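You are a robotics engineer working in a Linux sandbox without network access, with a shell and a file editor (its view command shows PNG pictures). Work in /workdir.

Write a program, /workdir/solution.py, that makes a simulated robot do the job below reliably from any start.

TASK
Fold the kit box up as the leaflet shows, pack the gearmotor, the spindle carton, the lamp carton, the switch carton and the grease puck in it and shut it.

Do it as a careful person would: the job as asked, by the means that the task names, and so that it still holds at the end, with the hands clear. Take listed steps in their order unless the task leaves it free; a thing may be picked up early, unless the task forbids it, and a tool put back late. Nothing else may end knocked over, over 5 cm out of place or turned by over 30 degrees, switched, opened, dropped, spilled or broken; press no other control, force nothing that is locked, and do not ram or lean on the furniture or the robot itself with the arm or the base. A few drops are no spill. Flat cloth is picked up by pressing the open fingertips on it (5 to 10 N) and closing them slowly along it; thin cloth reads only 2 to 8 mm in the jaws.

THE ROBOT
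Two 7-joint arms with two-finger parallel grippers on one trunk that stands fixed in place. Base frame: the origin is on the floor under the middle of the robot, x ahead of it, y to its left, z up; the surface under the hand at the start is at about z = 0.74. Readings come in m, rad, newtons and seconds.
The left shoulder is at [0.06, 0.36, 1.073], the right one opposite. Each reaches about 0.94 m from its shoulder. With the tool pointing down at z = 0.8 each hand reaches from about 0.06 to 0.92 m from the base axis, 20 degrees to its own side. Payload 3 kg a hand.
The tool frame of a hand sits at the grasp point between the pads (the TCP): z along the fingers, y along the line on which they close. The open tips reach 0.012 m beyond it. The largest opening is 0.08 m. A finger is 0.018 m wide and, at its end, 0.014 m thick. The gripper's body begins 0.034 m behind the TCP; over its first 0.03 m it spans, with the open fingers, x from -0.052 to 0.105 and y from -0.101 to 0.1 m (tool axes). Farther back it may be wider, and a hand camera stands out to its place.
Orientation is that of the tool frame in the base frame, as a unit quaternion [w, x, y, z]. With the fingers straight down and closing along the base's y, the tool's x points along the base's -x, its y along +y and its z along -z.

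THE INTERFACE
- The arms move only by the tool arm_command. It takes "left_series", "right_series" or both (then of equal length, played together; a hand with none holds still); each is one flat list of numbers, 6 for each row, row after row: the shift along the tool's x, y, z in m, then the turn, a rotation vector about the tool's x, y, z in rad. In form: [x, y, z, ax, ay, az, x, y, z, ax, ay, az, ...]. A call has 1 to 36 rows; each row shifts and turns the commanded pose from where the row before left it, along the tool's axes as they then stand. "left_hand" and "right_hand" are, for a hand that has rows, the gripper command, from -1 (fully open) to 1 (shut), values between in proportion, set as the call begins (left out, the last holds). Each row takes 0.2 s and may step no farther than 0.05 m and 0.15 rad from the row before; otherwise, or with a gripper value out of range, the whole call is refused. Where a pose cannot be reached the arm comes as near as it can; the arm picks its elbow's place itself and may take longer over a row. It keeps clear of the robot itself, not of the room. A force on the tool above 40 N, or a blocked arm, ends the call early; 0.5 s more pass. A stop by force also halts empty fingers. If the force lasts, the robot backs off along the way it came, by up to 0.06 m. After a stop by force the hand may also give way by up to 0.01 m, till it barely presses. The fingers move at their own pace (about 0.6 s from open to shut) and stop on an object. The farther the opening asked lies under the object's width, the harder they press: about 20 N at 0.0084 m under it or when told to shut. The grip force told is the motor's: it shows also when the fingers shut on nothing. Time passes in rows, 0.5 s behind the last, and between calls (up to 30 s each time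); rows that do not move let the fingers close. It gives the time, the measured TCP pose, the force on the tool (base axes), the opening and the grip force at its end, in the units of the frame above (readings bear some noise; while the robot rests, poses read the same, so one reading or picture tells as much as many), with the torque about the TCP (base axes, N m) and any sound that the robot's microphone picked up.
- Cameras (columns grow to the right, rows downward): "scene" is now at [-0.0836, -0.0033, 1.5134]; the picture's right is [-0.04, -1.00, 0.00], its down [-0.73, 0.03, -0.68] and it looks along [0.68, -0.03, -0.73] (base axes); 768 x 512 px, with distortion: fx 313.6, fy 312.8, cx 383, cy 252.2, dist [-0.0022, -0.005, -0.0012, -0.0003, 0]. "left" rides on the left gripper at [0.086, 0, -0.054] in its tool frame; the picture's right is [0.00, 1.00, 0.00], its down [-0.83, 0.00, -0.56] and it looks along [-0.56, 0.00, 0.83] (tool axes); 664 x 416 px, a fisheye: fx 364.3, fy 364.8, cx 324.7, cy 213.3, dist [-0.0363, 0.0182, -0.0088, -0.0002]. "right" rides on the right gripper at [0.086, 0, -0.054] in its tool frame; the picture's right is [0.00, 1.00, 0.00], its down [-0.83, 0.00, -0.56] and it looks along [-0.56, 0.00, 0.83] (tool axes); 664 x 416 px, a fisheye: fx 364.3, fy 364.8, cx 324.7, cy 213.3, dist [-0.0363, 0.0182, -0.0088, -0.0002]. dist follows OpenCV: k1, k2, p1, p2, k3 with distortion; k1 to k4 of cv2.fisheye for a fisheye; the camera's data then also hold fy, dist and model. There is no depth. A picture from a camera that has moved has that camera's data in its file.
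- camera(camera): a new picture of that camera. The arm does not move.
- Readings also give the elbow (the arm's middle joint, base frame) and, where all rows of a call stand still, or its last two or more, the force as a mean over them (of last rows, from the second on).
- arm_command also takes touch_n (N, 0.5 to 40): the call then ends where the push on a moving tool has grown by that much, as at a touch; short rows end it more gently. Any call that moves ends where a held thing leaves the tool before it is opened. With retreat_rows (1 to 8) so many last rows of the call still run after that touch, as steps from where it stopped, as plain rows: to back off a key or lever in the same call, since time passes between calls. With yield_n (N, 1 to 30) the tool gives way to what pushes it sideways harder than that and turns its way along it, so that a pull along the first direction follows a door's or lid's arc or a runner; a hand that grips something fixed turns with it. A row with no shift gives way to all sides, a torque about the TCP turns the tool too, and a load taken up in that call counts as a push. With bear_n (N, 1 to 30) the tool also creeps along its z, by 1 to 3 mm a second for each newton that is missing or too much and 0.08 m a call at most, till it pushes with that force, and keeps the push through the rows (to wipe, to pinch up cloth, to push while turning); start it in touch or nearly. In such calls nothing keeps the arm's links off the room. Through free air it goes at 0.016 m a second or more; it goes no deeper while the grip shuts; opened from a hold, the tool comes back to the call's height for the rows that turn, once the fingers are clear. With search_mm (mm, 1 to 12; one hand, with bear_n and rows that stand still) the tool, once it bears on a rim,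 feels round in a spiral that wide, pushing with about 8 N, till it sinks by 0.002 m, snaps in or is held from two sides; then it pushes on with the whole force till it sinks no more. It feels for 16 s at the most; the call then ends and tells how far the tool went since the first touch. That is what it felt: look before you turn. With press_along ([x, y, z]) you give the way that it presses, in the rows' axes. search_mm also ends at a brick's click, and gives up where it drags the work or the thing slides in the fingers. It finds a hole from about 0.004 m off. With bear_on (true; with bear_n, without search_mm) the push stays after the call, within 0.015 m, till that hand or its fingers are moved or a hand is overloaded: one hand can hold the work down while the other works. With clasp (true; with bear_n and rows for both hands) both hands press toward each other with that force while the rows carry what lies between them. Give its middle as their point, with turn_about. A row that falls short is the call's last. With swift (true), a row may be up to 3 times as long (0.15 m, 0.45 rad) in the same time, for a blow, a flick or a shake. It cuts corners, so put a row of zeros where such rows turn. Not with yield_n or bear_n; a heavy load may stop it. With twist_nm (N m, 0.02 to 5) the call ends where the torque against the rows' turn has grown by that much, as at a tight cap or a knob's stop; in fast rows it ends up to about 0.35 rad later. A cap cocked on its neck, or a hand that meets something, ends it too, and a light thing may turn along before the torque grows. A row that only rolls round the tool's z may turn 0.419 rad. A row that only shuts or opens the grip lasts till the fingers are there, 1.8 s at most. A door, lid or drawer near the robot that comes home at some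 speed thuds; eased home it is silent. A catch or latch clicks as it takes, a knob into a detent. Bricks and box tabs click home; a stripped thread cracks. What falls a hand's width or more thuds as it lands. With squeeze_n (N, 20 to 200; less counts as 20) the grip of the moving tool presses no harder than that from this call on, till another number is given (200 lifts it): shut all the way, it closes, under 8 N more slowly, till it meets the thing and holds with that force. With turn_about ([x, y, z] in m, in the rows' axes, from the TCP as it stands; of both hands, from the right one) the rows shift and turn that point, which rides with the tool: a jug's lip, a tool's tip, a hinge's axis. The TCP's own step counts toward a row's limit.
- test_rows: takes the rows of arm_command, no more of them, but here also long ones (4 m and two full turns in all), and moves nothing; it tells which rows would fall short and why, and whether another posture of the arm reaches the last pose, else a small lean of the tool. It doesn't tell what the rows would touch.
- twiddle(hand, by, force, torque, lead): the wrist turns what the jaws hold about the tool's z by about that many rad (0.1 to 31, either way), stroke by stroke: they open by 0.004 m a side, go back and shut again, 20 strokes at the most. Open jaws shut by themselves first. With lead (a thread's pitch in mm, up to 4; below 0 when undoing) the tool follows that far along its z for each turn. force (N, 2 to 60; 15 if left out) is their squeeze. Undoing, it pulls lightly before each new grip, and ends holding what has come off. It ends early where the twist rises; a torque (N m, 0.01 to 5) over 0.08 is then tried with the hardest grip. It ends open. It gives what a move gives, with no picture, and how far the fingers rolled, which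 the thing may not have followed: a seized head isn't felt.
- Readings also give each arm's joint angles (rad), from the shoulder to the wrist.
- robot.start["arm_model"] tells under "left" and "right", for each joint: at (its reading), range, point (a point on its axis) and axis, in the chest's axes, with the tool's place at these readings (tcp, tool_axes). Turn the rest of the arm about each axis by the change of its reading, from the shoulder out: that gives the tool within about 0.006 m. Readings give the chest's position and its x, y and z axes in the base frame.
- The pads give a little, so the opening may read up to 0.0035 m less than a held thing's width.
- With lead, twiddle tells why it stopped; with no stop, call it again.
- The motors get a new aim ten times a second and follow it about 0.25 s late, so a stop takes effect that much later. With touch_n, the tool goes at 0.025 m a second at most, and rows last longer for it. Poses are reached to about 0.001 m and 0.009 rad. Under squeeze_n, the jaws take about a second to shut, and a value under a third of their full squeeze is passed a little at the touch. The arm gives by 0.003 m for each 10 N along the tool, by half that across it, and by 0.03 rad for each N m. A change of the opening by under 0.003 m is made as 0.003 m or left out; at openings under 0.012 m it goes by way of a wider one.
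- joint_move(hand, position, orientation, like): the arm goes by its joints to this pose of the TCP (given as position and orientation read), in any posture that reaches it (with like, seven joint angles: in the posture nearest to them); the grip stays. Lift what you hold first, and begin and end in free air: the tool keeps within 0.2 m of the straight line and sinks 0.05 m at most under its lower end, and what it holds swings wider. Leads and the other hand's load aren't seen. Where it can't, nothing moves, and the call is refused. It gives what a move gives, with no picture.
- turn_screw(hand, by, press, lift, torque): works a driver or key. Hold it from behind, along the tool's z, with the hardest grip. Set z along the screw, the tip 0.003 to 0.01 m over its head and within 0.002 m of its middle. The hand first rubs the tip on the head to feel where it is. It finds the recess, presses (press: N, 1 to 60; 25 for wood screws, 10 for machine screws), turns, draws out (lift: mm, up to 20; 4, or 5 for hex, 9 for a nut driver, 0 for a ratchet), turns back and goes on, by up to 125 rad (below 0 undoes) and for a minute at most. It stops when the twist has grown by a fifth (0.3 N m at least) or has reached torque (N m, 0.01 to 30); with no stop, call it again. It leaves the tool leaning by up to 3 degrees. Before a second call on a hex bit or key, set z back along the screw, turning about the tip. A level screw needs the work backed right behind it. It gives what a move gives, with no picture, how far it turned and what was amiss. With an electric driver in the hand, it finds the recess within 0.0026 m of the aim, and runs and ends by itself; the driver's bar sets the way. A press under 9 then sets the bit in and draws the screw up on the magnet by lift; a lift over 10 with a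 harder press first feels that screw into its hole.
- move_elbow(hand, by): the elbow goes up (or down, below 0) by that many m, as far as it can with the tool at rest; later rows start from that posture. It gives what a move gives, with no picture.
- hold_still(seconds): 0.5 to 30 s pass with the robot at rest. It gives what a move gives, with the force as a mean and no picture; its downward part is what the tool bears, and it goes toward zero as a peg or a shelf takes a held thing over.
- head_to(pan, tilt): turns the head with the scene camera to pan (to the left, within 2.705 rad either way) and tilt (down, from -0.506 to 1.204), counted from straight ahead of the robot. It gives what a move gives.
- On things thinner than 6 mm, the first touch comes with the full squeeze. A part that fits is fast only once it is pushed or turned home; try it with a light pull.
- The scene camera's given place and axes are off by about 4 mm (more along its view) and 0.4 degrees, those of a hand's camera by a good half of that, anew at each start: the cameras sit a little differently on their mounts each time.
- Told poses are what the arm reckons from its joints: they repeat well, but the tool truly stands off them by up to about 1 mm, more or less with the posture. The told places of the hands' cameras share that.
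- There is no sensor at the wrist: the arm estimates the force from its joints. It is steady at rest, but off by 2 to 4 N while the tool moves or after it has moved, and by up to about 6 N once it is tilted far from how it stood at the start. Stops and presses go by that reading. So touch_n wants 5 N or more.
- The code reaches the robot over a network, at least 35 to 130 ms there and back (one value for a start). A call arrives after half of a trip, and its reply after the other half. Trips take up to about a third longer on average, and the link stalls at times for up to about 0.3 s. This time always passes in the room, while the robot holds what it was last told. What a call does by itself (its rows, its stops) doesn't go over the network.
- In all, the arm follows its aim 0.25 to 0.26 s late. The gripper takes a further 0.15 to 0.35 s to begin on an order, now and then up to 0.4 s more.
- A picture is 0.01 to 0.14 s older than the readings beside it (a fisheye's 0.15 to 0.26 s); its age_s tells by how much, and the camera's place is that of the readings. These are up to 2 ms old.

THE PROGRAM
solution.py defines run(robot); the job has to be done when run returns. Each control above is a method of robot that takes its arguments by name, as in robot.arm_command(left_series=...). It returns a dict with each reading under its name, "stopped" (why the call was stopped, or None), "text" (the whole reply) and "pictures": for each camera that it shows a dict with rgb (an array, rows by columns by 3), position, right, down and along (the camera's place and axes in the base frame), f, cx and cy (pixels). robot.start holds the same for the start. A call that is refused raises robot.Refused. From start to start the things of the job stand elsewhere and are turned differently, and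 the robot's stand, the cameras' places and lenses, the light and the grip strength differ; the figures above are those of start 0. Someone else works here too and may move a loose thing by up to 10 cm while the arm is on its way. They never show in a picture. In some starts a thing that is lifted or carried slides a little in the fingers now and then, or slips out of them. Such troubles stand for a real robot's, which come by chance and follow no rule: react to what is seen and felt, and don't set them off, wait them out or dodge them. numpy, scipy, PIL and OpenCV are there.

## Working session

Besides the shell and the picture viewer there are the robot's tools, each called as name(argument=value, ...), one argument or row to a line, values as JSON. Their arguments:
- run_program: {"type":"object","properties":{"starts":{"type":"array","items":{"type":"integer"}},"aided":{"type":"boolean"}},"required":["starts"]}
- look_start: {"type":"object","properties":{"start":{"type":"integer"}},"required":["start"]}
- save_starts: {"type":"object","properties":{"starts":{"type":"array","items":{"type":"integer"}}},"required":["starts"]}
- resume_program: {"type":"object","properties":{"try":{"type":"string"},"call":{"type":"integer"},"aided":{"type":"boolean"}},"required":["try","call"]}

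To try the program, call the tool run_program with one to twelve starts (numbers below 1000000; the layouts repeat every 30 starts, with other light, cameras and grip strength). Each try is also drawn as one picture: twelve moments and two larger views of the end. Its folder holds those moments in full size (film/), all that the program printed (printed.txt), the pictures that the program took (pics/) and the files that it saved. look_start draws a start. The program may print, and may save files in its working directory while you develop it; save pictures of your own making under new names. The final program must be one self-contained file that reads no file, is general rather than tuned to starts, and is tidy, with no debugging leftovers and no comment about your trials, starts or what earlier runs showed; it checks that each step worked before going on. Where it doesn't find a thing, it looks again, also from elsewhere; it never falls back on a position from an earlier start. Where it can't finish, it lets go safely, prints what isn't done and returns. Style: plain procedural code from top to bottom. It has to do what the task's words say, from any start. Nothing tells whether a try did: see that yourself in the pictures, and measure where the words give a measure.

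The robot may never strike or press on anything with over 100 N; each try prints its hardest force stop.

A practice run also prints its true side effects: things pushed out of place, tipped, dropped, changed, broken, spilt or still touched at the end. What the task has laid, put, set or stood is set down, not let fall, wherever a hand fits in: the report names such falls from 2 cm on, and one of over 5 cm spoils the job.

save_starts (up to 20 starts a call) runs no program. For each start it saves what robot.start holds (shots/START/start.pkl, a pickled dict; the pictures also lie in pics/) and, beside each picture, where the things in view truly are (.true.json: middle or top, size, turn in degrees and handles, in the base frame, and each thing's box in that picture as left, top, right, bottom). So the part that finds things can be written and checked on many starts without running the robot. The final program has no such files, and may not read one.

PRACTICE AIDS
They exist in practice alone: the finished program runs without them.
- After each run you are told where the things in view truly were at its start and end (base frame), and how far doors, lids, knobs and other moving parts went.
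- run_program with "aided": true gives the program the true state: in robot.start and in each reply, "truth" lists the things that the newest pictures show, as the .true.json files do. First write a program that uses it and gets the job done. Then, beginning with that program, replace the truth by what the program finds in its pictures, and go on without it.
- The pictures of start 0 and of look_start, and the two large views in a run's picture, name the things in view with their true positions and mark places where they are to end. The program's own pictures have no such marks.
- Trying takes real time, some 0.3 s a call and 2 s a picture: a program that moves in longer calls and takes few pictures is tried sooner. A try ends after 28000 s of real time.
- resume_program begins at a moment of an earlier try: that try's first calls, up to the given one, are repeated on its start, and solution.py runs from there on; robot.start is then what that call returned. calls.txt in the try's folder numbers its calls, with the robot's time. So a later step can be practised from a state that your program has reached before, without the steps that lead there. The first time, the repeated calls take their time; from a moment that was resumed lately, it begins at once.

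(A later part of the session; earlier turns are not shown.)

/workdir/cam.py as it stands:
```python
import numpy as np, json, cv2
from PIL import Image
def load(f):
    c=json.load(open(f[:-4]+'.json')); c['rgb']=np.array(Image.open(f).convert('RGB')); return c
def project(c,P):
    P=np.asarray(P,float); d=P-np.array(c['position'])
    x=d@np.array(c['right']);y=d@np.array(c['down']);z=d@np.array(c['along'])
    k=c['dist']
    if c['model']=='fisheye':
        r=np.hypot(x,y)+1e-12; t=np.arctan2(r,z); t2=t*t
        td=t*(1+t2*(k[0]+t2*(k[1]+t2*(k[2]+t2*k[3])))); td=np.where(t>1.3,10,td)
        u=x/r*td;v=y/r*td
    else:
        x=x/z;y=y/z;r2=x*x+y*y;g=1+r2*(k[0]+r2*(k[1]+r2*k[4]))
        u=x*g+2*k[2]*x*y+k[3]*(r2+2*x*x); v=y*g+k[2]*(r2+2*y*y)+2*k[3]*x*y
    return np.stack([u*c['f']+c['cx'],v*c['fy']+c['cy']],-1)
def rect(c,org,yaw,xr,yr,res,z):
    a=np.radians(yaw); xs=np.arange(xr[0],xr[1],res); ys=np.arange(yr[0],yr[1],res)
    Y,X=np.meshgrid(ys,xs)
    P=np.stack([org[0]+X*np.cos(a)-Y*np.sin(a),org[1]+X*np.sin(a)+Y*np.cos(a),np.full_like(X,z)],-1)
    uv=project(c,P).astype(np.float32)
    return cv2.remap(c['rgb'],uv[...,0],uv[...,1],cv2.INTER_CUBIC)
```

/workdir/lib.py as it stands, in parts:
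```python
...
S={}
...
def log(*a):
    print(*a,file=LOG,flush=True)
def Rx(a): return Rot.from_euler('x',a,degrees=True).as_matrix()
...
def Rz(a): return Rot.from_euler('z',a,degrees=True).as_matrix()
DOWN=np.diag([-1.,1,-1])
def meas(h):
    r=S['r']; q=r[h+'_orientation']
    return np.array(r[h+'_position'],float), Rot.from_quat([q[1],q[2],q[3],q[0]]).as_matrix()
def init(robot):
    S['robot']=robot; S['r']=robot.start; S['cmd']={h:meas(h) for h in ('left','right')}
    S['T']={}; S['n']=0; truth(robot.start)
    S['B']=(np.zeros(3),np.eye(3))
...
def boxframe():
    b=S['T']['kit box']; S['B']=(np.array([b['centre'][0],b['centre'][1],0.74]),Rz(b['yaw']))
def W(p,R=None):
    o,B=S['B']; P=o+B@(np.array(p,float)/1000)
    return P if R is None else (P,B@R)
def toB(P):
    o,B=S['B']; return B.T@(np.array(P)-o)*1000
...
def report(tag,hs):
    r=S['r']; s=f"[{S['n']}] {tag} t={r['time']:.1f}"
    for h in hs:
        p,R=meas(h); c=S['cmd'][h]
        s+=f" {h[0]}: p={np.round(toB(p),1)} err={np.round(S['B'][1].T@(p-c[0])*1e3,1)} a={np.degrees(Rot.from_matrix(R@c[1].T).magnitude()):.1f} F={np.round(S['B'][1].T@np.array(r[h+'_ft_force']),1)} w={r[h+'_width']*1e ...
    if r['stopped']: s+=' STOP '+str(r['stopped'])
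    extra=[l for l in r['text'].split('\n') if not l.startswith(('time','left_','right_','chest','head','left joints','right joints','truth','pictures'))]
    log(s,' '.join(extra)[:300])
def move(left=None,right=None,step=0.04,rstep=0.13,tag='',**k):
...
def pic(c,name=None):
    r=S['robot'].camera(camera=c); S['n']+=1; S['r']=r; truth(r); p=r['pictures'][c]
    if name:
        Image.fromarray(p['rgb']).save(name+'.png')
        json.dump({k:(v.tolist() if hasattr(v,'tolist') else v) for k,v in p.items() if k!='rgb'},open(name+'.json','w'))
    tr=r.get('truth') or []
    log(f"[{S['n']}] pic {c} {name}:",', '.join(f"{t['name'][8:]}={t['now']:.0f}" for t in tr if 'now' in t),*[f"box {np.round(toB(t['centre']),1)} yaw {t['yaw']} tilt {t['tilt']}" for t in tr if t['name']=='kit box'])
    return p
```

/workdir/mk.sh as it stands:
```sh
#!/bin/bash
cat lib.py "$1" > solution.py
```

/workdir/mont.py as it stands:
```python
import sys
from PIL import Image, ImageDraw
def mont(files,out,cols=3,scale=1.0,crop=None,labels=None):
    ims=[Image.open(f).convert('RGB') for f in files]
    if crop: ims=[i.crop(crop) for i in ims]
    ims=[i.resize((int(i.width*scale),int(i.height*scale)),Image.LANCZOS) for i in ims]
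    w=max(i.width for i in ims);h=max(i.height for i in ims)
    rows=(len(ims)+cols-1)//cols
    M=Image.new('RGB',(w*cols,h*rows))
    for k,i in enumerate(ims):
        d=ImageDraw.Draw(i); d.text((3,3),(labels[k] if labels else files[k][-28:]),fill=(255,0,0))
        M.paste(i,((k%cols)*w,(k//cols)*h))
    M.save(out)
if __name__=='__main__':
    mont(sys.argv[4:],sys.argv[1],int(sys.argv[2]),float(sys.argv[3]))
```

```bash
cd /workdir; ls runs/005_start4; cat runs/005_start4/log.txt | cut -c1-400; python3 -c "
from mont import mont
mont([f'runs/005_start4/h{n}.png' for n in (1,2,3,4)],'v/a.png',2,1.2)"
```

```text
calls.txt
film
film.png
h1.json
h1.png
h2.json
h2.png
h3.json
h3.png
h4.json
h4.png
h5.json
h5.png
log.txt
pics
printed.txt
solution.py
[1]  t=3.2 l: p=[499.7  80.  929.2] err=[-0.3  0.  -0.8] a=0.0 F=[-0.7  0.9  0.5] w=79.9 r: p=[ 500.5 -300.5 1000.6] err=[ 0.5 -0.5  0.6] a=0.3 F=[1.8 1.3 3.3] w=79.9 
[2]  t=5.5 r: p=[ 500.1 -120.2  901. ] err=[ 0.1 -0.2  1. ] a=0.4 F=[ 1.7  2.2 -0.8] w=79.9 
(array([0.4995, 0.0798, 0.9295]), array([[-1.,  0.,  0.],
       [ 0.,  1.,  0.],
       [ 0.,  0., -1.]]))
[3] pic right h1: left side=0, left lid wing=0, lid=0, back wall=-0, left front ear=-0, left back ear=0, front wall=-0, wall top=0, inner wall=0 box [ 568. -111.  741.] yaw 3.0 tilt 0
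[4]  t=9.0 l: p=[499.9  80.2 929.3] err=[-0.1  0.2 -0.7] a=0.1 F=[-1.2  1.6  0. ] w=79.9 
(array([0.4999, 0.0802, 0.9293]), array([[ 0.    ,  1.    , -0.0014],
       [ 1.    ,  0.    ,  0.0014],
       [ 0.0014, -0.0014, -1.    ]]))
[5] pic right h2: left side=0, left lid wing=0, lid=0, left front ear=-0, back wall=-0, left back ear=0, front wall=-0, wall top=0, inner wall=0 box [ 568. -111.  741.] yaw 3.0 tilt 0
[6]  t=11.8 l: p=[499.9  79.7 929.4] err=[-0.1 -0.3 -0.6] a=0.2 F=[-1.5  1.7  0.3] w=0.0 
[7]  t=13.3 r: p=[500.5  -0.3 920.5] err=[ 0.5 -0.3  0.5] a=0.1 F=[ 1.6 -0.3 -2.2] w=79.9 
[8] pic right h3: left back ear=0, back wall=-0, left lid wing=0, lid=0, left side=0, right back ear=0, lid flap=0, right lid wing=0, right side=0 box [ 568. -111.  741.] yaw 3.0 tilt 0
[9]  t=15.0 r: p=[ 499.7 -120.3  900.2] err=[-0.3 -0.3  0.2] a=0.2 F=[1.2 1.4 0.2] w=79.9 
[10]  t=18.2 l: p=[499.8  79.9 929. ] err=[-0.2 -0.1 -1. ] a=0.2 F=[-0.2  0.2  0.4] w=0.0 
[11]  t=19.3 r: p=[500.  -59.9 900.5] err=[0.  0.1 0.5] a=0.1 F=[1.5 2.3 0.4] w=79.9 
[12] pic right h4: left side=0, left back ear=0, back wall=-0, left lid wing=0, lid=0, left front ear=-0, front wall=-0, right side=0, right back ear=0 box [ 568. -111.  741.] yaw 3.0 tilt 0
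[13] pic scene h5: left side=0, left back ear=0, back wall=-0, left lid wing=0, lid=0, left front ear=-0, front wall=-0, right side=0, right back ear=0 box [ 568. -111.  741.] yaw 3.0 tilt 0
```

View /workdir/v/a.png

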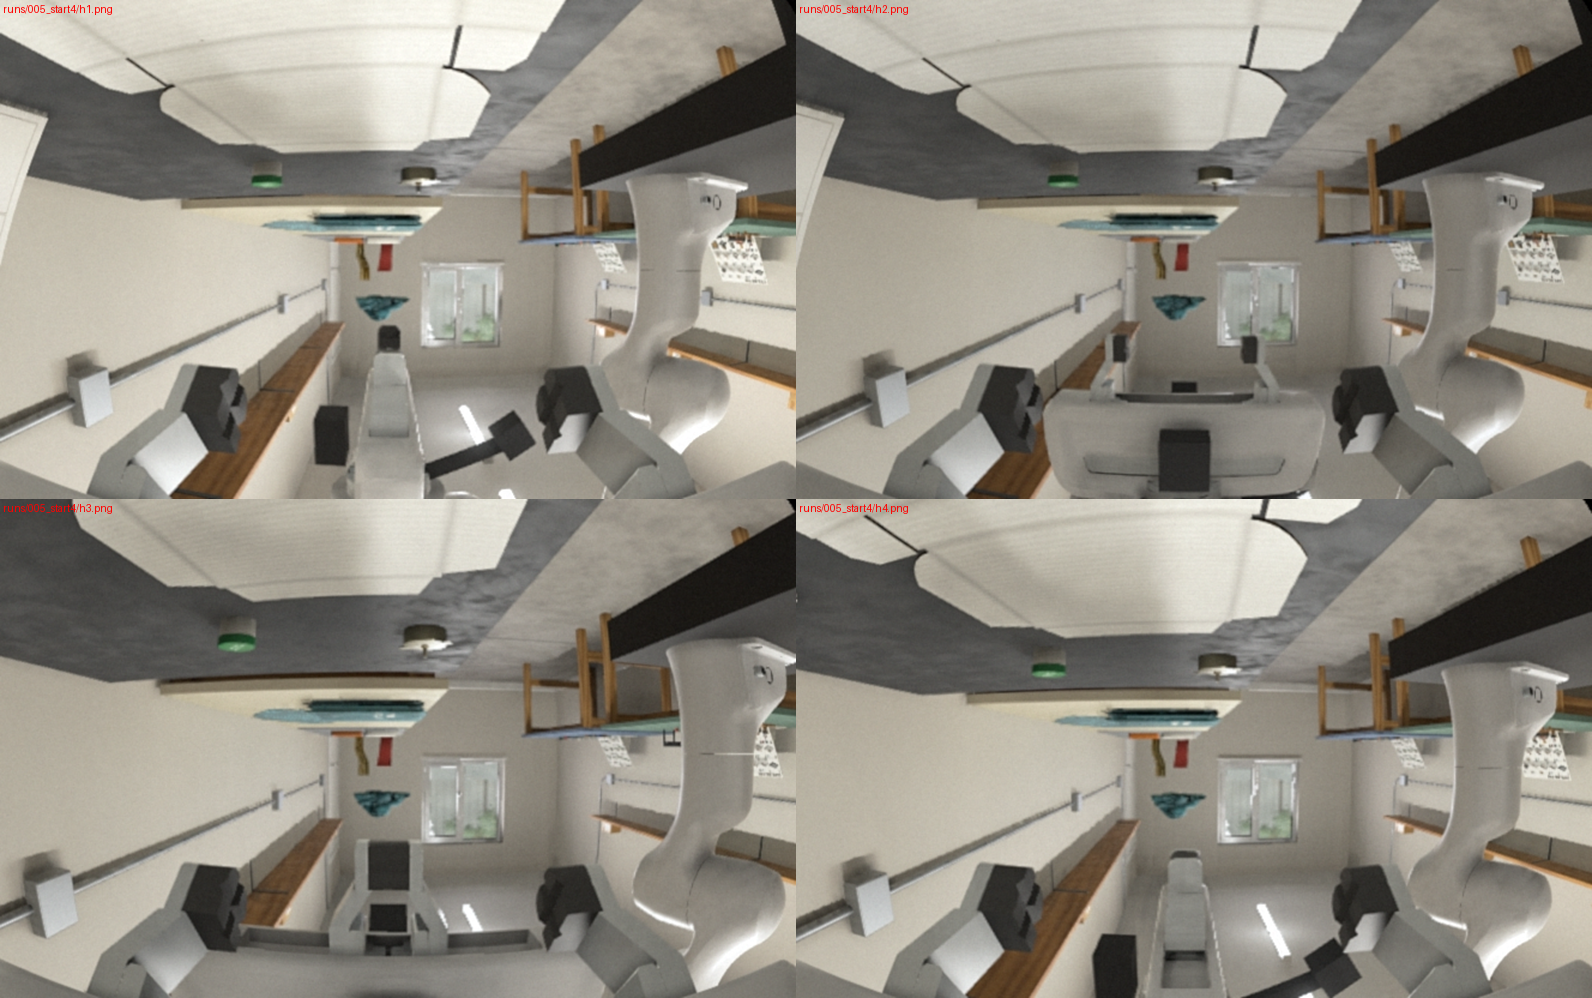

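```bash
cd /workdir; cat > t1.py <<'E'
from cam import *
def r(f,ur,vr,res,y,g=10):
    c=load(f); us=np.arange(*ur,res); vs=np.arange(*vr,res); U,V=np.meshgrid(us,vs)
    P=np.stack([0.4997-U/1e3,np.full_like(U,y),0.9294-V/1e3],-1)
    uv=project(c,P).astype(np.float32); im=cv2.remap(c['rgb'],uv[...,0],uv[...,1],cv2.INTER_CUBIC)
    for u in range(ur[0],ur[1],g):
        if u%(2*g)==0: cv2.putText(im,str(u),(int((u-ur[0])/res)-8,10),0,0.35,(255,255,0))
        for v in range(vr[0],vr[1],g):
            cv2.circle(im,(int((u-ur[0])/res),int((v-vr[0])/res)),1,(255,0,0),-1)
    for v in range(vr[0],vr[1],g): cv2.putText(im,str(v),(0,int((v-vr[0])/res)+4),0,0.35,(255,255,0))
    return im
d='runs/005_start4/'
a=r(d+'h1.png',(-120,120),(-120,20),0.3,0.08); b=r(d+'h2.png',(-120,120),(-120,20),0.3,0.07)
c=r(d+'h3.png',(-40,40),(-50,20),0.1,0.071,5); e=r(d+'h4.png',(-40,40),(-50,20),0.1,0.066,5)
Image.fromarray(np.vstack([np.hstack([a,b])[:,:1600],np.hstack([c,e])[:,:1600]])).save('v/a.png')
E
python3 t1.py
```

```text
(no output)
```

View /workdir/v/a.png

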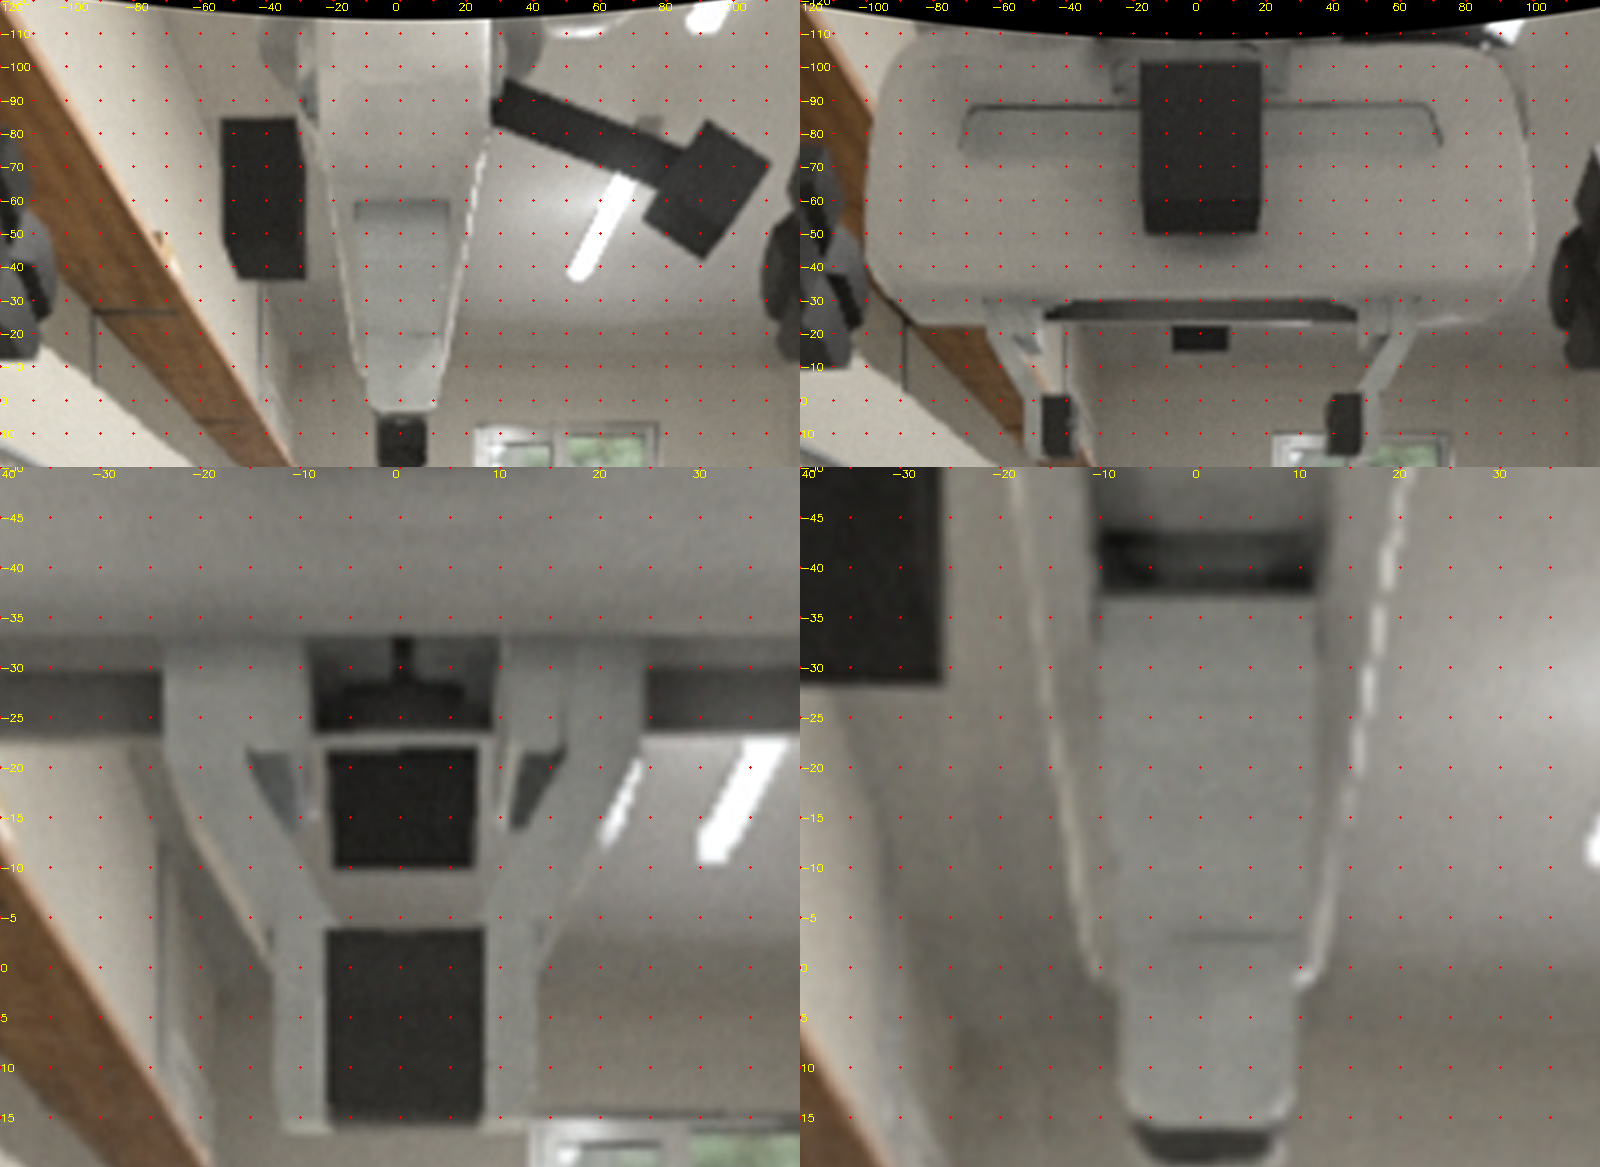

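```bash
cd /workdir
cat > e2.py <<'E'
def still(h,n=3,tag='still',**k):
    return move(**{h:[S['cmd'][h]]*n},tag=tag,**k)
def run(robot):
    init(robot); boxframe()
    RL=Rz(-90)@DOWN
    RR=DOWN
    move(left=W([40,80,100],RL),right=W([-165,-50,100],RR),left_hand=1,right_hand=1)
    move(left=W([40,80,25],RL),right=W([-165,-50,22],RR))
    move(left=W([40,80,10],RL),touch_n=8,step=0.002,tag='hold'); still('left')
    move(right=W([-165,-50,8],RR),touch_n=5,step=0.002,tag='table'); still('right')
    z=toB(meas('right')[0])[2]+0.5
    move(right=W([-165,-50,z],RR)); still('right')
    pic('right','a0')
    move(right=W([-145,-50,z],RR),touch_n=5,step=0.001,tag='edge'); still('right')
    x=toB(meas('right')[0])[0]
    pic('right','a1')
    for th in (5,10,20,30,45,60):
        t=np.radians(th)
        move(right=W([x+48*(1-np.cos(t))+0.7,-50,z+48*np.sin(t)],RR),step=0.003,tag=f'th{th}'); still('right')
        pic('right',f'b{th}')
    pic('scene','s')
E
./mk.sh e2.py
```

```text
(no output)
```

run_program(
  starts=[4],
  aided=true,
)

```text
start 4: the program ran to its end; ended at 35 s after 31 calls; force stops 0; side effects: kit box is still touched; picture: runs/006_start4/film.png
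truly, at the start (base frame, m): kit box middle [0.568, -0.111, 0.741], turned 3.0 degrees; gearmotor middle [0.458, 0.394, 0.756], turned -148.0 degrees; kit box inside top [0.568, -0.11, 0.743], turned 3.0 degrees; spindle carton middle [0.526, -0.386, 0.757], turned -97.0 degrees; lamp carton middle [0.575, -0.473, 0.756], turned -122.0 degrees; switch carton middle [0.801, -0.406, 0.751], turned 125.0 degrees; grease puck middle [0.662, 0.34, 0.755], turned 50.0 degrees; kit box left front ear middle [0.453, -0.244, 0.741], turned to -0.0 degrees (shut 90.0, open 0.0); kit box inner wall middle [0.576, -0.291, 0.741], turned to 0.0 degrees (shut 90.0, open 0.0); kit box wall top middle [0.575, -0.264, 0.741], turned to 0.0 degrees (shut 90.0, open 0.0); kit box front wall middle [0.574, -0.237, 0.741], turned to -0.0 degrees (shut 90.0, open 0.0); kit box left back ear middle [0.441, 0.008, 0.741], turned to 0.0 degrees (shut 90.0, open 0.0); kit box left lid wing middle [0.445, 0.133, 0.741], turned to 0.0 degrees (shut 90.0, open 0.0); kit box left side middle [0.447, -0.117, 0.741], turned to 0.0 degrees (shut 90.0, open 0.0); kit box back wall middle [0.562, 0.014, 0.741], turned to -0.0 degrees (shut 90.0, open 0.0); kit box lid middle [0.556, 0.135, 0.741], turned to 0.0 degrees (shut 90.0, open 0.0)
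truly, at the end (base frame, m): kit box middle [0.568, -0.112, 0.741], turned 3.0 degrees; gearmotor middle [0.458, 0.394, 0.756], turned -148.0 degrees; kit box inside top [0.568, -0.11, 0.743], turned 3.0 degrees; spindle carton middle [0.526, -0.386, 0.757], turned -97.0 degrees; lamp carton middle [0.575, -0.473, 0.756], turned -122.0 degrees; switch carton middle [0.801, -0.406, 0.751], turned 125.0 degrees; grease puck middle [0.662, 0.34, 0.755], turned 50.0 degrees; kit box back wall middle [0.562, 0.014, 0.741], turned to 0.0 degrees (shut 90.0, open 0.0); kit box left side middle [0.447, -0.117, 0.742], turned to 0.0 degrees (shut 90.0, open 0.0); kit box right back ear middle [0.682, 0.019, 0.742], turned to 0.0 degrees (shut 90.0, open 0.0); kit box left front ear middle [0.454, -0.245, 0.742], turned to -0.0 degrees (shut 90.0, open 0.0); kit box right side middle [0.689, -0.106, 0.742], turned to 0.0 degrees (shut 90.0, open 0.0); kit box front wall middle [0.574, -0.237, 0.741], turned to -0.0 degrees (shut 90.0, open 0.0); kit box left back ear middle [0.442, 0.008, 0.742], turned to 0.0 degrees (shut 90.0, open 0.0); kit box lid middle [0.556, 0.134, 0.741], turned to -0.0 degrees (shut 90.0, open 0.0); kit box wall top middle [0.575, -0.265, 0.741], turned to 0.0 degrees (shut 90.0, open 0.0)
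truly, parts that move: kit box left front ear turns from 90 (shut) to 0 (open) degrees: -0 at the start, -0 to -0 on the way, -0 at the end; kit box inner wall turns from 90 (shut) to 0 (open) degrees: 0 at the start, 0 to 0 on the way, 0 at the end; kit box wall top turns from 90 (shut) to 0 (open) degrees: 0 at the start, 0 to 0 on the way, 0 at the end; kit box front wall turns from 90 (shut) to 0 (open) degrees: -0 at the start, -0 to -0 on the way, -0 at the end; kit box left back ear turns from 90 (shut) to 0 (open) degrees: 0 at the start, 0 to 0 on the way, 0 at the end; kit box left lid wing turns from 90 (shut) to 0 (open) degrees: 0 at the start, 0 to 0 on the way, 0 at the end; kit box left side turns from 90 (shut) to 0 (open) degrees: 0 at the start, 0 to 0 on the way, 0 at the end; kit box back wall turns from 90 (shut) to 0 (open) degrees: -0 at the start, -0 to -0 on the way, 0 at the end
```

```bash
cd /workdir; cat runs/006_start4/log.txt | cut -c1-200 | grep -v pic; python3 -c "
from mont import mont
mont([f'runs/006_start4/{n}.png' for n in ('a0','a1','b5','b10','b20','s')],'v/a.png',3,0.7)"
```

```text
[1]  t=3.0 l: p=[40.1 79.8 99.7] err=[ 0.1 -0.2 -0.3] a=0.3 F=[ 1.1  0.9 -0.3] w=0.0 r: p=[-165.5  -49.9  100.3] err=[-0.5  0.1  0.3] a=0.2 F=[1.1 1.8 0.5] w=0.0 
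[2]  t=4.2 l: p=[40.2 79.7 24.7] err=[ 0.2 -0.3 -0.3] a=0.2 F=[ 0.1  0.7 -0.5] w=0.0 r: p=[-165.3  -50.    21.6] err=[-0.3 -0.  -0.4] a=0.3 F=[-0.5  0.9  2.4] w=0.0 
[3] hold t=6.5 l: p=[40.3 80.1 15.4] err=[0.3 0.1 5.4] a=0.2 F=[0.5 0.5 0.9] w=0.0 STOP stopped in row 8 (left hand): the force on the tool changed by as much as was asked; the commanded pose now lies
[4] still t=7.8 l: p=[40.4 80.1 15.4] err=[ 0.1 -0.   0. ] a=0.0 F=[0.5 0.5 0.7] w=0.0 
[5] table t=9.7 r: p=[-165.6  -49.8   12.2] err=[-0.6  0.2  4.2] a=0.3 F=[1.  0.3 2.6] w=0.0 STOP stopped in row 7 (right hand): the force on the tool changed by as much as was asked; the commanded po
[6] still t=11.0 r: p=[-165.6  -49.9   12.1] err=[-0.  -0.1 -0.1] a=0.0 F=[1.1 0.3 2.6] w=0.0 
[7]  t=11.8 r: p=[-165.6  -49.9   12.1] err=[-0.6  0.1 -0.5] a=0.3 F=[1.  0.2 2.7] w=0.0 
[8] still t=13.1 r: p=[-165.6  -49.9   12.1] err=[-0.6  0.1 -0.5] a=0.3 F=[1.1 0.3 2.6] w=0.0 
[10] edge t=15.6 r: p=[-158.7  -49.7   12.2] err=[-13.7   0.3  -0.4] a=0.3 F=[0.4 0.3 1.6] w=0.0 STOP stopped in row 8 (right hand): the force on the tool changed by as much as was asked; the commande
[11] still t=16.9 r: p=[-158.7  -49.7   12.3] err=[0.  0.  0.1] a=0.0 F=[0.5 0.3 1.6] w=0.0 
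[13] th5 t=18.3 r: p=[-157.9  -50.4   17.1] err=[-0.  -0.4  0.3] a=0.4 F=[-0.7  1.5  0.6] w=0.0 
[14] still t=19.5 r: p=[-157.9  -50.4   17.1] err=[-0.  -0.4  0.3] a=0.4 F=[-0.7  1.6  0.6] w=0.0 
[16] th10 t=20.9 r: p=[-157.2  -50.4   21.4] err=[ 0.1 -0.4  0.5] a=0.4 F=[2.  0.2 1.3] w=0.0 
[17] still t=22.1 r: p=[-157.5  -50.4   21.2] err=[-0.2 -0.4  0.3] a=0.4 F=[1.8 1.  1.6] w=0.0 
[19] th20 t=23.8 r: p=[-155.1  -50.7   29.3] err=[ 0.1 -0.7  0.3] a=0.4 F=[0.5 3.5 1.4] w=0.0 
[20] still t=25.0 r: p=[-155.1  -50.7   29.1] err=[ 0.1 -0.7  0.1] a=0.4 F=[0.5 3.3 1.3] w=0.0 
[22] th30 t=26.6 r: p=[-151.7  -50.6   36.7] err=[-0.1 -0.6  0.1] a=0.4 F=[2.  1.5 0.7] w=0.0 
[23] still t=27.9 r: p=[-151.8  -50.6   36.6] err=[-0.2 -0.6  0. ] a=0.4 F=[2.  1.5 0.6] w=0.0 
[25] th45 t=29.8 r: p=[-143.6  -50.7   47.1] err=[ 0.3 -0.7  0.6] a=0.4 F=[2.  1.3 1.4] w=0.0 
[26] still t=31.1 r: p=[-143.9  -50.6   46.9] err=[ 0.  -0.6  0.4] a=0.4 F=[2.1 1.4 1.5] w=0.0 
[28] th60 t=33.1 r: p=[-134.1  -50.6   54.5] err=[-0.1 -0.6  0.3] a=0.4 F=[-0.1  0.7  1.3] w=0.0 
[29] still t=34.3 r: p=[-134.2  -50.6   54.5] err=[-0.2 -0.6  0.3] a=0.4 F=[-0.2  0.7  1.4] w=0.0 
```

View /workdir/v/a.png

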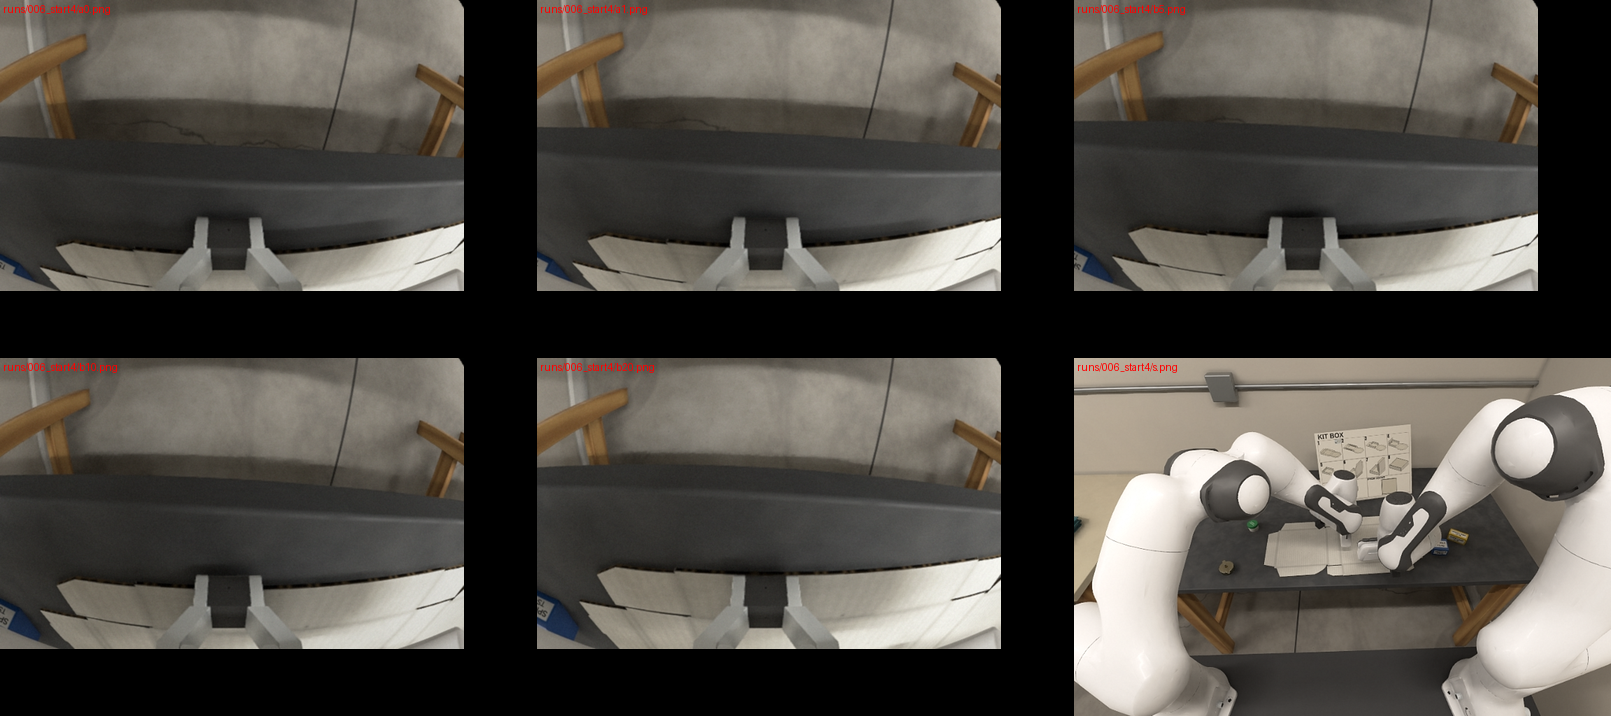

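```bash
cd /workdir; grep -m1 STOP runs/006_start4/log.txt | cut -c100-; cat > e2.py <<'E'
def still(h,n=3,tag='still',**k):
    return move(**{h:[S['cmd'][h]]*n},tag=tag,**k)
def run(robot):
    init(robot); boxframe()
    RL=Rz(-90)@DOWN
    RR=DOWN
    move(left=W([40,80,100],RL),right=W([-165,-50,100],RR),left_hand=1,right_hand=1)
    move(left=W([40,80,25],RL),right=W([-165,-50,22],RR))
    move(left=W([40,80,10],RL),step=0.003,tag='hold'); still('left')
    z=12.5
    move(right=W([-165,-50,z],RR),step=0.003); still('right')
    for x in (-156,-154,-153,-152,-151,-150):
        move(right=[W([x,-50,z],RR)]*3,step=0.002,tag=f'x{x}')
    pic('right','a1')
    for th in (2,5,10,20,30,45,60):
        t=np.radians(th)
        move(right=W([x+48*(1-np.cos(t)),-50,z+48*np.sin(t)],RR),step=0.003,tag=f'th{th}')
        pic('right',f'b{th}')
    pic('scene','s')
E
./mk.sh e2.py
```

```text
row 8 (left hand): the force on the tool changed by as much as was asked; the commanded pose now lies on the row's line, as far along as the tool got stopped in row 8 (left hand): the force on the tool changed by as much as was asked; the commanded pose now lies on the row's line, as far along as the tool got
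```

run_program(
  starts=[4],
  aided=true,
)

```text
start 4: the program ran to its end; ended at 30 s after 28 calls; force stops 1, the hardest at 40 N; side effects: kit box is still touched; picture: runs/007_start4/film.png
truly, at the start (base frame, m): kit box middle [0.568, -0.111, 0.741], turned 3.0 degrees; gearmotor middle [0.458, 0.394, 0.756], turned -148.0 degrees; kit box inside top [0.568, -0.11, 0.743], turned 3.0 degrees; spindle carton middle [0.526, -0.386, 0.757], turned -97.0 degrees; lamp carton middle [0.575, -0.473, 0.756], turned -122.0 degrees; switch carton middle [0.801, -0.406, 0.751], turned 125.0 degrees; grease puck middle [0.662, 0.34, 0.755], turned 50.0 degrees; kit box left front ear middle [0.453, -0.244, 0.741], turned to -0.0 degrees (shut 90.0, open 0.0); kit box inner wall middle [0.576, -0.291, 0.741], turned to 0.0 degrees (shut 90.0, open 0.0); kit box wall top middle [0.575, -0.264, 0.741], turned to 0.0 degrees (shut 90.0, open 0.0); kit box front wall middle [0.574, -0.237, 0.741], turned to -0.0 degrees (shut 90.0, open 0.0); kit box left back ear middle [0.441, 0.008, 0.741], turned to 0.0 degrees (shut 90.0, open 0.0); kit box left lid wing middle [0.445, 0.133, 0.741], turned to 0.0 degrees (shut 90.0, open 0.0); kit box left side middle [0.447, -0.117, 0.741], turned to 0.0 degrees (shut 90.0, open 0.0); kit box back wall middle [0.562, 0.014, 0.741], turned to -0.0 degrees (shut 90.0, open 0.0); kit box lid middle [0.556, 0.135, 0.741], turned to 0.0 degrees (shut 90.0, open 0.0)
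truly, at the end (base frame, m): kit box middle [0.572, -0.111, 0.741], turned 3.0 degrees; gearmotor middle [0.458, 0.394, 0.756], turned -148.0 degrees; kit box inside top [0.571, -0.11, 0.743], turned 3.0 degrees; spindle carton middle [0.526, -0.386, 0.757], turned -97.0 degrees; lamp carton middle [0.575, -0.473, 0.756], turned -122.0 degrees; switch carton middle [0.801, -0.406, 0.751], turned 125.0 degrees; grease puck middle [0.662, 0.34, 0.755], turned 50.0 degrees; kit box back wall middle [0.565, 0.014, 0.741], turned to 0.0 degrees (shut 90.0, open 0.0); kit box left side middle [0.451, -0.118, 0.742], turned to 0.0 degrees (shut 90.0, open 0.0); kit box left front ear middle [0.458, -0.245, 0.742], turned to 0.0 degrees (shut 90.0, open 0.0); kit box right back ear middle [0.685, 0.02, 0.742], turned to 0.0 degrees (shut 90.0, open 0.0); kit box right side middle [0.692, -0.105, 0.742], turned to 0.0 degrees (shut 90.0, open 0.0); kit box front wall middle [0.579, -0.237, 0.742], turned to 0.0 degrees (shut 90.0, open 0.0); kit box left back ear middle [0.444, 0.007, 0.742], turned to 0.0 degrees (shut 90.0, open 0.0); kit box lid middle [0.558, 0.135, 0.741], turned to -0.0 degrees (shut 90.0, open 0.0); kit box wall top middle [0.58, -0.264, 0.742], turned to 0.0 degrees (shut 90.0, open 0.0)
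truly, parts that move: kit box left front ear turns from 90 (shut) to 0 (open) degrees: -0 at the start, -0 to -0 on the way, 0 at the end; kit box inner wall turns from 90 (shut) to 0 (open) degrees: 0 at the start, 0 to 0 on the way, 0 at the end; kit box wall top turns from 90 (shut) to 0 (open) degrees: 0 at the start, 0 to 0 on the way, 0 at the end; kit box front wall turns from 90 (shut) to 0 (open) degrees: -0 at the start, -0 to -0 on the way, 0 at the end; kit box left back ear turns from 90 (shut) to 0 (open) degrees: 0 at the start, 0 to 0 on the way, 0 at the end; kit box left lid wing turns from 90 (shut) to 0 (open) degrees: 0 at the start, 0 to 0 on the way, 0 at the end; kit box left side turns from 90 (shut) to 0 (open) degrees: 0 at the start, 0 to 0 on the way, 0 at the end; kit box back wall turns from 90 (shut) to 0 (open) degrees: -0 at the start, -0 to -0 on the way, 0 at the end
```

```bash
cd /workdir; cat > last.sh <<'E'
#!/bin/bash
ls -d runs/* | sort | tail -1
E
chmod +x last.sh; d=$(./last.sh); cat $d/log.txt | cut -c1-230; python3 -c "
from mont import mont
mont([f'$d/{n}.png' for n in ('a1','b5','b10','b20','b45','b60')],'v/a.png',3,0.7)"
```

```text
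[1]  t=3.0 l: p=[ 39.8  79.8 100.1] err=[-0.2 -0.2  0.1] a=0.2 F=[ 0.7  0.7 -0.2] w=0.0 r: p=[-165.5  -49.9  100.1] err=[-0.5  0.1  0.1] a=0.2 F=[0.  0.4 1.3] w=0.0 
[2]  t=4.2 l: p=[39.8 79.9 24.4] err=[-0.2 -0.1 -0.6] a=0.3 F=[ 0.3  0.6 -0.4] w=0.0 r: p=[-164.8  -50.4   22. ] err=[ 0.2 -0.4  0. ] a=0.2 F=[0.1 0.2 2.7] w=0.0 
[3] hold t=5.9 l: p=[40.5 80.  15.2] err=[ 0.5 -0.   5.2] a=0.2 F=[-1.6  4.  12.1] w=0.0 
[4] still t=7.1 l: p=[40.5 80.  15.2] err=[ 0.5 -0.   5.2] a=0.2 F=[-1.9  4.1 12.5] w=0.0 
[5]  t=8.5 r: p=[-165.   -49.6   12.7] err=[-0.   0.4  0.2] a=0.2 F=[-0.1  0.8  1.3] w=0.0 
[6] still t=9.9 r: p=[-165.   -49.6   12.8] err=[-0.   0.4  0.3] a=0.2 F=[-0.1  0.8  1.4] w=0.0 
[7] x-156 t=11.2 r: p=[-162.1  -50.    12.4] err=[-6.1  0.  -0.1] a=0.2 F=[ 2.1 -0.7  1.6] w=9.9 STOP stopped in row 4 (right hand): the force on the tool passed its limit at 40 N (the readings are from after the stop); the comman
[8] x-154 t=13.3 r: p=[-153.6  -50.1   12.5] err=[ 0.4 -0.1  0. ] a=0.2 F=[0.1 1.  1.1] w=0.0 stops so far: 1, the hardest at 40 N
[9] x-153 t=14.5 r: p=[-152.6  -50.3   12.5] err=[ 0.4 -0.3  0. ] a=0.2 F=[-0.2  1.6  1.9] w=0.0 stops so far: 1, the hardest at 40 N
[10] x-152 t=15.8 r: p=[-151.6  -50.4   12.4] err=[ 0.4 -0.4 -0.1] a=0.2 F=[0.9 2.8 0.3] w=0.0 stops so far: 1, the hardest at 40 N
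[11] x-151 t=17.0 r: p=[-150.6  -50.4   12.4] err=[ 0.4 -0.4 -0.1] a=0.2 F=[2.  0.6 1.1] w=0.0 stops so far: 1, the hardest at 40 N
[12] x-150 t=18.2 r: p=[-149.7  -49.6   12.5] err=[0.3 0.4 0. ] a=0.2 F=[0.2 2.4 2.1] w=0.0 stops so far: 1, the hardest at 40 N
[13] pic right a1: left side=-0, back wall=0, left front ear=0, right back ear=0, right side=0, left back ear=0, lid=-0, front wall=0, right lid wing=0 box [ 3.  -0.2  1. ] yaw 3.0 tilt 0
[14] th2 t=19.4 r: p=[-149.6  -49.7   13.6] err=[ 0.4  0.3 -0.6] a=0.2 F=[1.1 1.5 2.6] w=0.0 stops so far: 1, the hardest at 40 N
[15] pic right b2: left side=0, back wall=0, left front ear=0, right back ear=0, right side=0, left back ear=0, lid=-0, front wall=0, right lid wing=0 box [ 3.  -0.2  1. ] yaw 3.0 tilt 0
[16] th5 t=20.6 r: p=[-149.9  -49.4   16.1] err=[-0.1  0.6 -0.6] a=0.2 F=[1.  0.1 2.1] w=0.0 stops so far: 1, the hardest at 40 N
[17] pic right b5: left side=0, back wall=0, left front ear=0, right back ear=0, right side=0, left back ear=0, lid=-0, front wall=0, right lid wing=0 box [ 3.  -0.2  1. ] yaw 3.0 tilt 0
[18] th10 t=21.9 r: p=[-148.8  -49.6   21. ] err=[0.5 0.4 0.2] a=0.2 F=[2.6 2.5 2.5] w=0.0 stops so far: 1, the hardest at 40 N
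[19] pic right b10: back wall=0, left side=0, left front ear=0, right back ear=0, right side=0, left back ear=0, lid=-0, front wall=0, right lid wing=0 box [ 3.  -0.2  1. ] yaw 3.0 tilt 0
[20] th20 t=23.5 r: p=[-147.1  -49.7   28.6] err=[ 0.   0.3 -0.3] a=0.2 F=[0.9 3.  0.8] w=0.0 stops so far: 1, the hardest at 40 N
[21] pic right b20: back wall=-0, left side=0, left front ear=0, right back ear=0, right side=0, left back ear=0, lid=-0, front wall=0, right lid wing=0 box [ 3.  -0.2  1. ] yaw 3.0 tilt 0
[22] th30 t=25.1 r: p=[-143.1  -50.3   35.6] err=[ 0.4 -0.3 -0.9] a=0.2 F=[-1.4  0.8  0.5] w=0.0 stops so far: 1, the hardest at 40 N
[23] pic right b30: back wall=0, left side=0, left front ear=0, right back ear=0, right side=0, left back ear=0, front wall=0, lid=-0, wall top=0 box [ 3.  -0.2  1. ] yaw 3.0 tilt 0
[24] th45 t=27.1 r: p=[-135.9  -50.6   46.3] err=[ 0.  -0.6 -0.1] a=0.2 F=[1.4 0.7 0.6] w=0.0 stops so far: 1, the hardest at 40 N
[25] pic right b45: back wall=0, left side=0, left front ear=0, right back ear=0, right side=0, left back ear=0, front wall=0, lid=-0, wall top=0 box [ 3.  -0.2  1. ] yaw 3.0 tilt 0
[26] th60 t=29.1 r: p=[-125.7  -50.5   53.8] err=[ 0.3 -0.5 -0.3] a=0.2 F=[0.9 1.1 1.1] w=0.0 stops so far: 1, the hardest at 40 N
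[27] pic right b60: back wall=0, left side=0, left front ear=0, right back ear=0, right side=0, front wall=0, left back ear=0, lid=-0, wall top=0 box [ 4.  -0.2  1. ] yaw 3.0 tilt 0
[28] pic scene s: back wall=0, left side=0, left front ear=0, right back ear=0, right side=0, front wall=0, left back ear=0, lid=-0, wall top=0 box [ 4.  -0.2  1. ] yaw 3.0 tilt 0
```

```bash
cd /workdir; python3 - <<'E'
s=open('lib.py').read()
s=s.replace("""'truth','pictures'))]""","""'truth','pictures','stop'))]""").replace("s+=' STOP '+str(r['stopped'])","s+=' STOP '+str(r['stopped'])[:90]")
s=s.replace("""f"{t['name'][8:]}={t['now']:.0f}" for t in tr if 'now' in t)""","""f"{short(t['name'])}={t['now']:.0f}" for t in tr if 'now' in t and abs(t['now'])>0.4)""")
s+='''
def short(n): return ''.join(w[0] for w in n.split()[2:]).upper()
def still(h,n=3,tag='still',**k):
    return move(**{h:[S['cmd'][h]]*n},tag=tag,**k)
def lookat(cam,target):
    cam=W(cam); al=W(target)-cam; al/=np.linalg.norm(al)
    right=-np.cross(al,(0,0,1)); right/=np.linalg.norm(right); down=np.cross(al,right)
    C=np.array([[0,1,0],[-0.8258,0,-0.564],[-0.564,0,0.8258]]).T
    R=np.array([right,down,al]).T@C.T
    u,_,v=np.linalg.svd(R);R=u@v
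    return cam-R@np.array([0.086,0,-0.054]),R
'''
open('lib.py','w').write(s)
E
cat > e2.py <<'E'
def run(robot):
    init(robot); boxframe()
    RR=DOWN
    move(left=W([-150,200,150],Rz(-90)@DOWN),right=W([-170,-50,100],RR),left_hand=-1,right_hand=1)
    move(left=W([-150,90,45],Rx(-25)@Rz(-90)@DOWN),right=W([-170,-50,22],RR))
    z=12.8
    move(right=W([-166,-50,z],RR),step=0.003); still('right')
    pic('left','a0')
    for x in range(-163,-148,1):
        move(right=[W([x,-50,z],RR)]*2,step=0.002,tag=f'x{x}')
        if x in (-160,-157,-154,-151,-149): pic('left',f'a{-x}')
E
./mk.sh e2.py
```

```text
(no output)
```

run_program(
  starts=[4],
  aided=true,
)

```text
start 4: the program ran to its end; ended at 25 s after 25 calls; force stops 0; side effects: none; picture: runs/008_start4/film.png
truly, at the start (base frame, m): kit box middle [0.568, -0.111, 0.741], turned 3.0 degrees; gearmotor middle [0.458, 0.394, 0.756], turned -148.0 degrees; kit box inside top [0.568, -0.11, 0.743], turned 3.0 degrees; spindle carton middle [0.526, -0.386, 0.757], turned -97.0 degrees; lamp carton middle [0.575, -0.473, 0.756], turned -122.0 degrees; switch carton middle [0.801, -0.406, 0.751], turned 125.0 degrees; grease puck middle [0.662, 0.34, 0.755], turned 50.0 degrees; kit box left front ear middle [0.453, -0.244, 0.741], turned to -0.0 degrees (shut 90.0, open 0.0); kit box inner wall middle [0.576, -0.291, 0.741], turned to 0.0 degrees (shut 90.0, open 0.0); kit box wall top middle [0.575, -0.264, 0.741], turned to 0.0 degrees (shut 90.0, open 0.0); kit box front wall middle [0.574, -0.237, 0.741], turned to -0.0 degrees (shut 90.0, open 0.0); kit box left back ear middle [0.441, 0.008, 0.741], turned to 0.0 degrees (shut 90.0, open 0.0); kit box left lid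 wing middle [0.445, 0.133, 0.741], turned to 0.0 degrees (shut 90.0, open 0.0); kit box left side middle [0.447, -0.117, 0.741], turned to 0.0 degrees (shut 90.0, open 0.0); kit box back wall middle [0.562, 0.014, 0.741], turned to -0.0 degrees (shut 90.0, open 0.0); kit box lid middle [0.556, 0.135, 0.741], turned to 0.0 degrees (shut 90.0, open 0.0)
truly, at the end (base frame, m): kit box middle [0.572, -0.111, 0.742], turned 3.0 degrees; gearmotor middle [0.458, 0.394, 0.756], turned -148.0 degrees; kit box inside top [0.571, -0.109, 0.743], turned 3.0 degrees; spindle carton middle [0.526, -0.386, 0.757], turned -97.0 degrees; lamp carton middle [0.575, -0.473, 0.756], turned -122.0 degrees; switch carton middle [0.801, -0.406, 0.751], turned 125.0 degrees; grease puck middle [0.662, 0.34, 0.755], turned 50.0 degrees; kit box left side middle [0.451, -0.118, 0.742], turned to -0.0 degrees (shut 90.0, open 0.0); kit box left back ear middle [0.444, 0.007, 0.742], turned to 0.0 degrees (shut 90.0, open 0.0); kit box left front ear middle [0.459, -0.245, 0.742], turned to 0.0 degrees (shut 90.0, open 0.0); kit box back wall middle [0.564, 0.015, 0.742], turned to -0.0 degrees (shut 90.0, open 0.0); kit box left lid wing middle [0.446, 0.132, 0.742], turned to 0.0 degrees (shut 90.0, open 0.0); kit box front wall middle [0.579, -0.236, 0.742], turned to 0.0 degrees (shut 90.0, open 0.0); kit box wall top middle [0.58, -0.264, 0.742], turned to -0.0 degrees (shut 90.0, open 0.0); kit box inner wall middle [0.582, -0.29, 0.742], turned to -0.0 degrees (shut 90.0, open 0.0); kit box lid middle [0.557, 0.135, 0.742], turned to 0.0 degrees (shut 90.0, open 0.0)
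truly, parts that move: kit box left front ear turns from 90 (shut) to 0 (open) degrees: -0 at the start, -0 to -0 on the way, 0 at the end; kit box inner wall turns from 90 (shut) to 0 (open) degrees: 0 at the start, 0 to 0 on the way, -0 at the end; kit box wall top turns from 90 (shut) to 0 (open) degrees: 0 at the start, 0 to 0 on the way, -0 at the end; kit box front wall turns from 90 (shut) to 0 (open) degrees: -0 at the start, -0 to -0 on the way, 0 at the end; kit box left back ear turns from 90 (shut) to 0 (open) degrees: 0 at the start, 0 to 0 on the way, 0 at the end; kit box left lid wing turns from 90 (shut) to 0 (open) degrees: 0 at the start, 0 to 0 on the way, 0 at the end; kit box left side turns from 90 (shut) to 0 (open) degrees: 0 at the start, 0 to 0 on the way, -0 at the end; kit box back wall turns from 90 (shut) to 0 (open) degrees: -0 at the start, -0 to -0 on the way, -0 at the end
```

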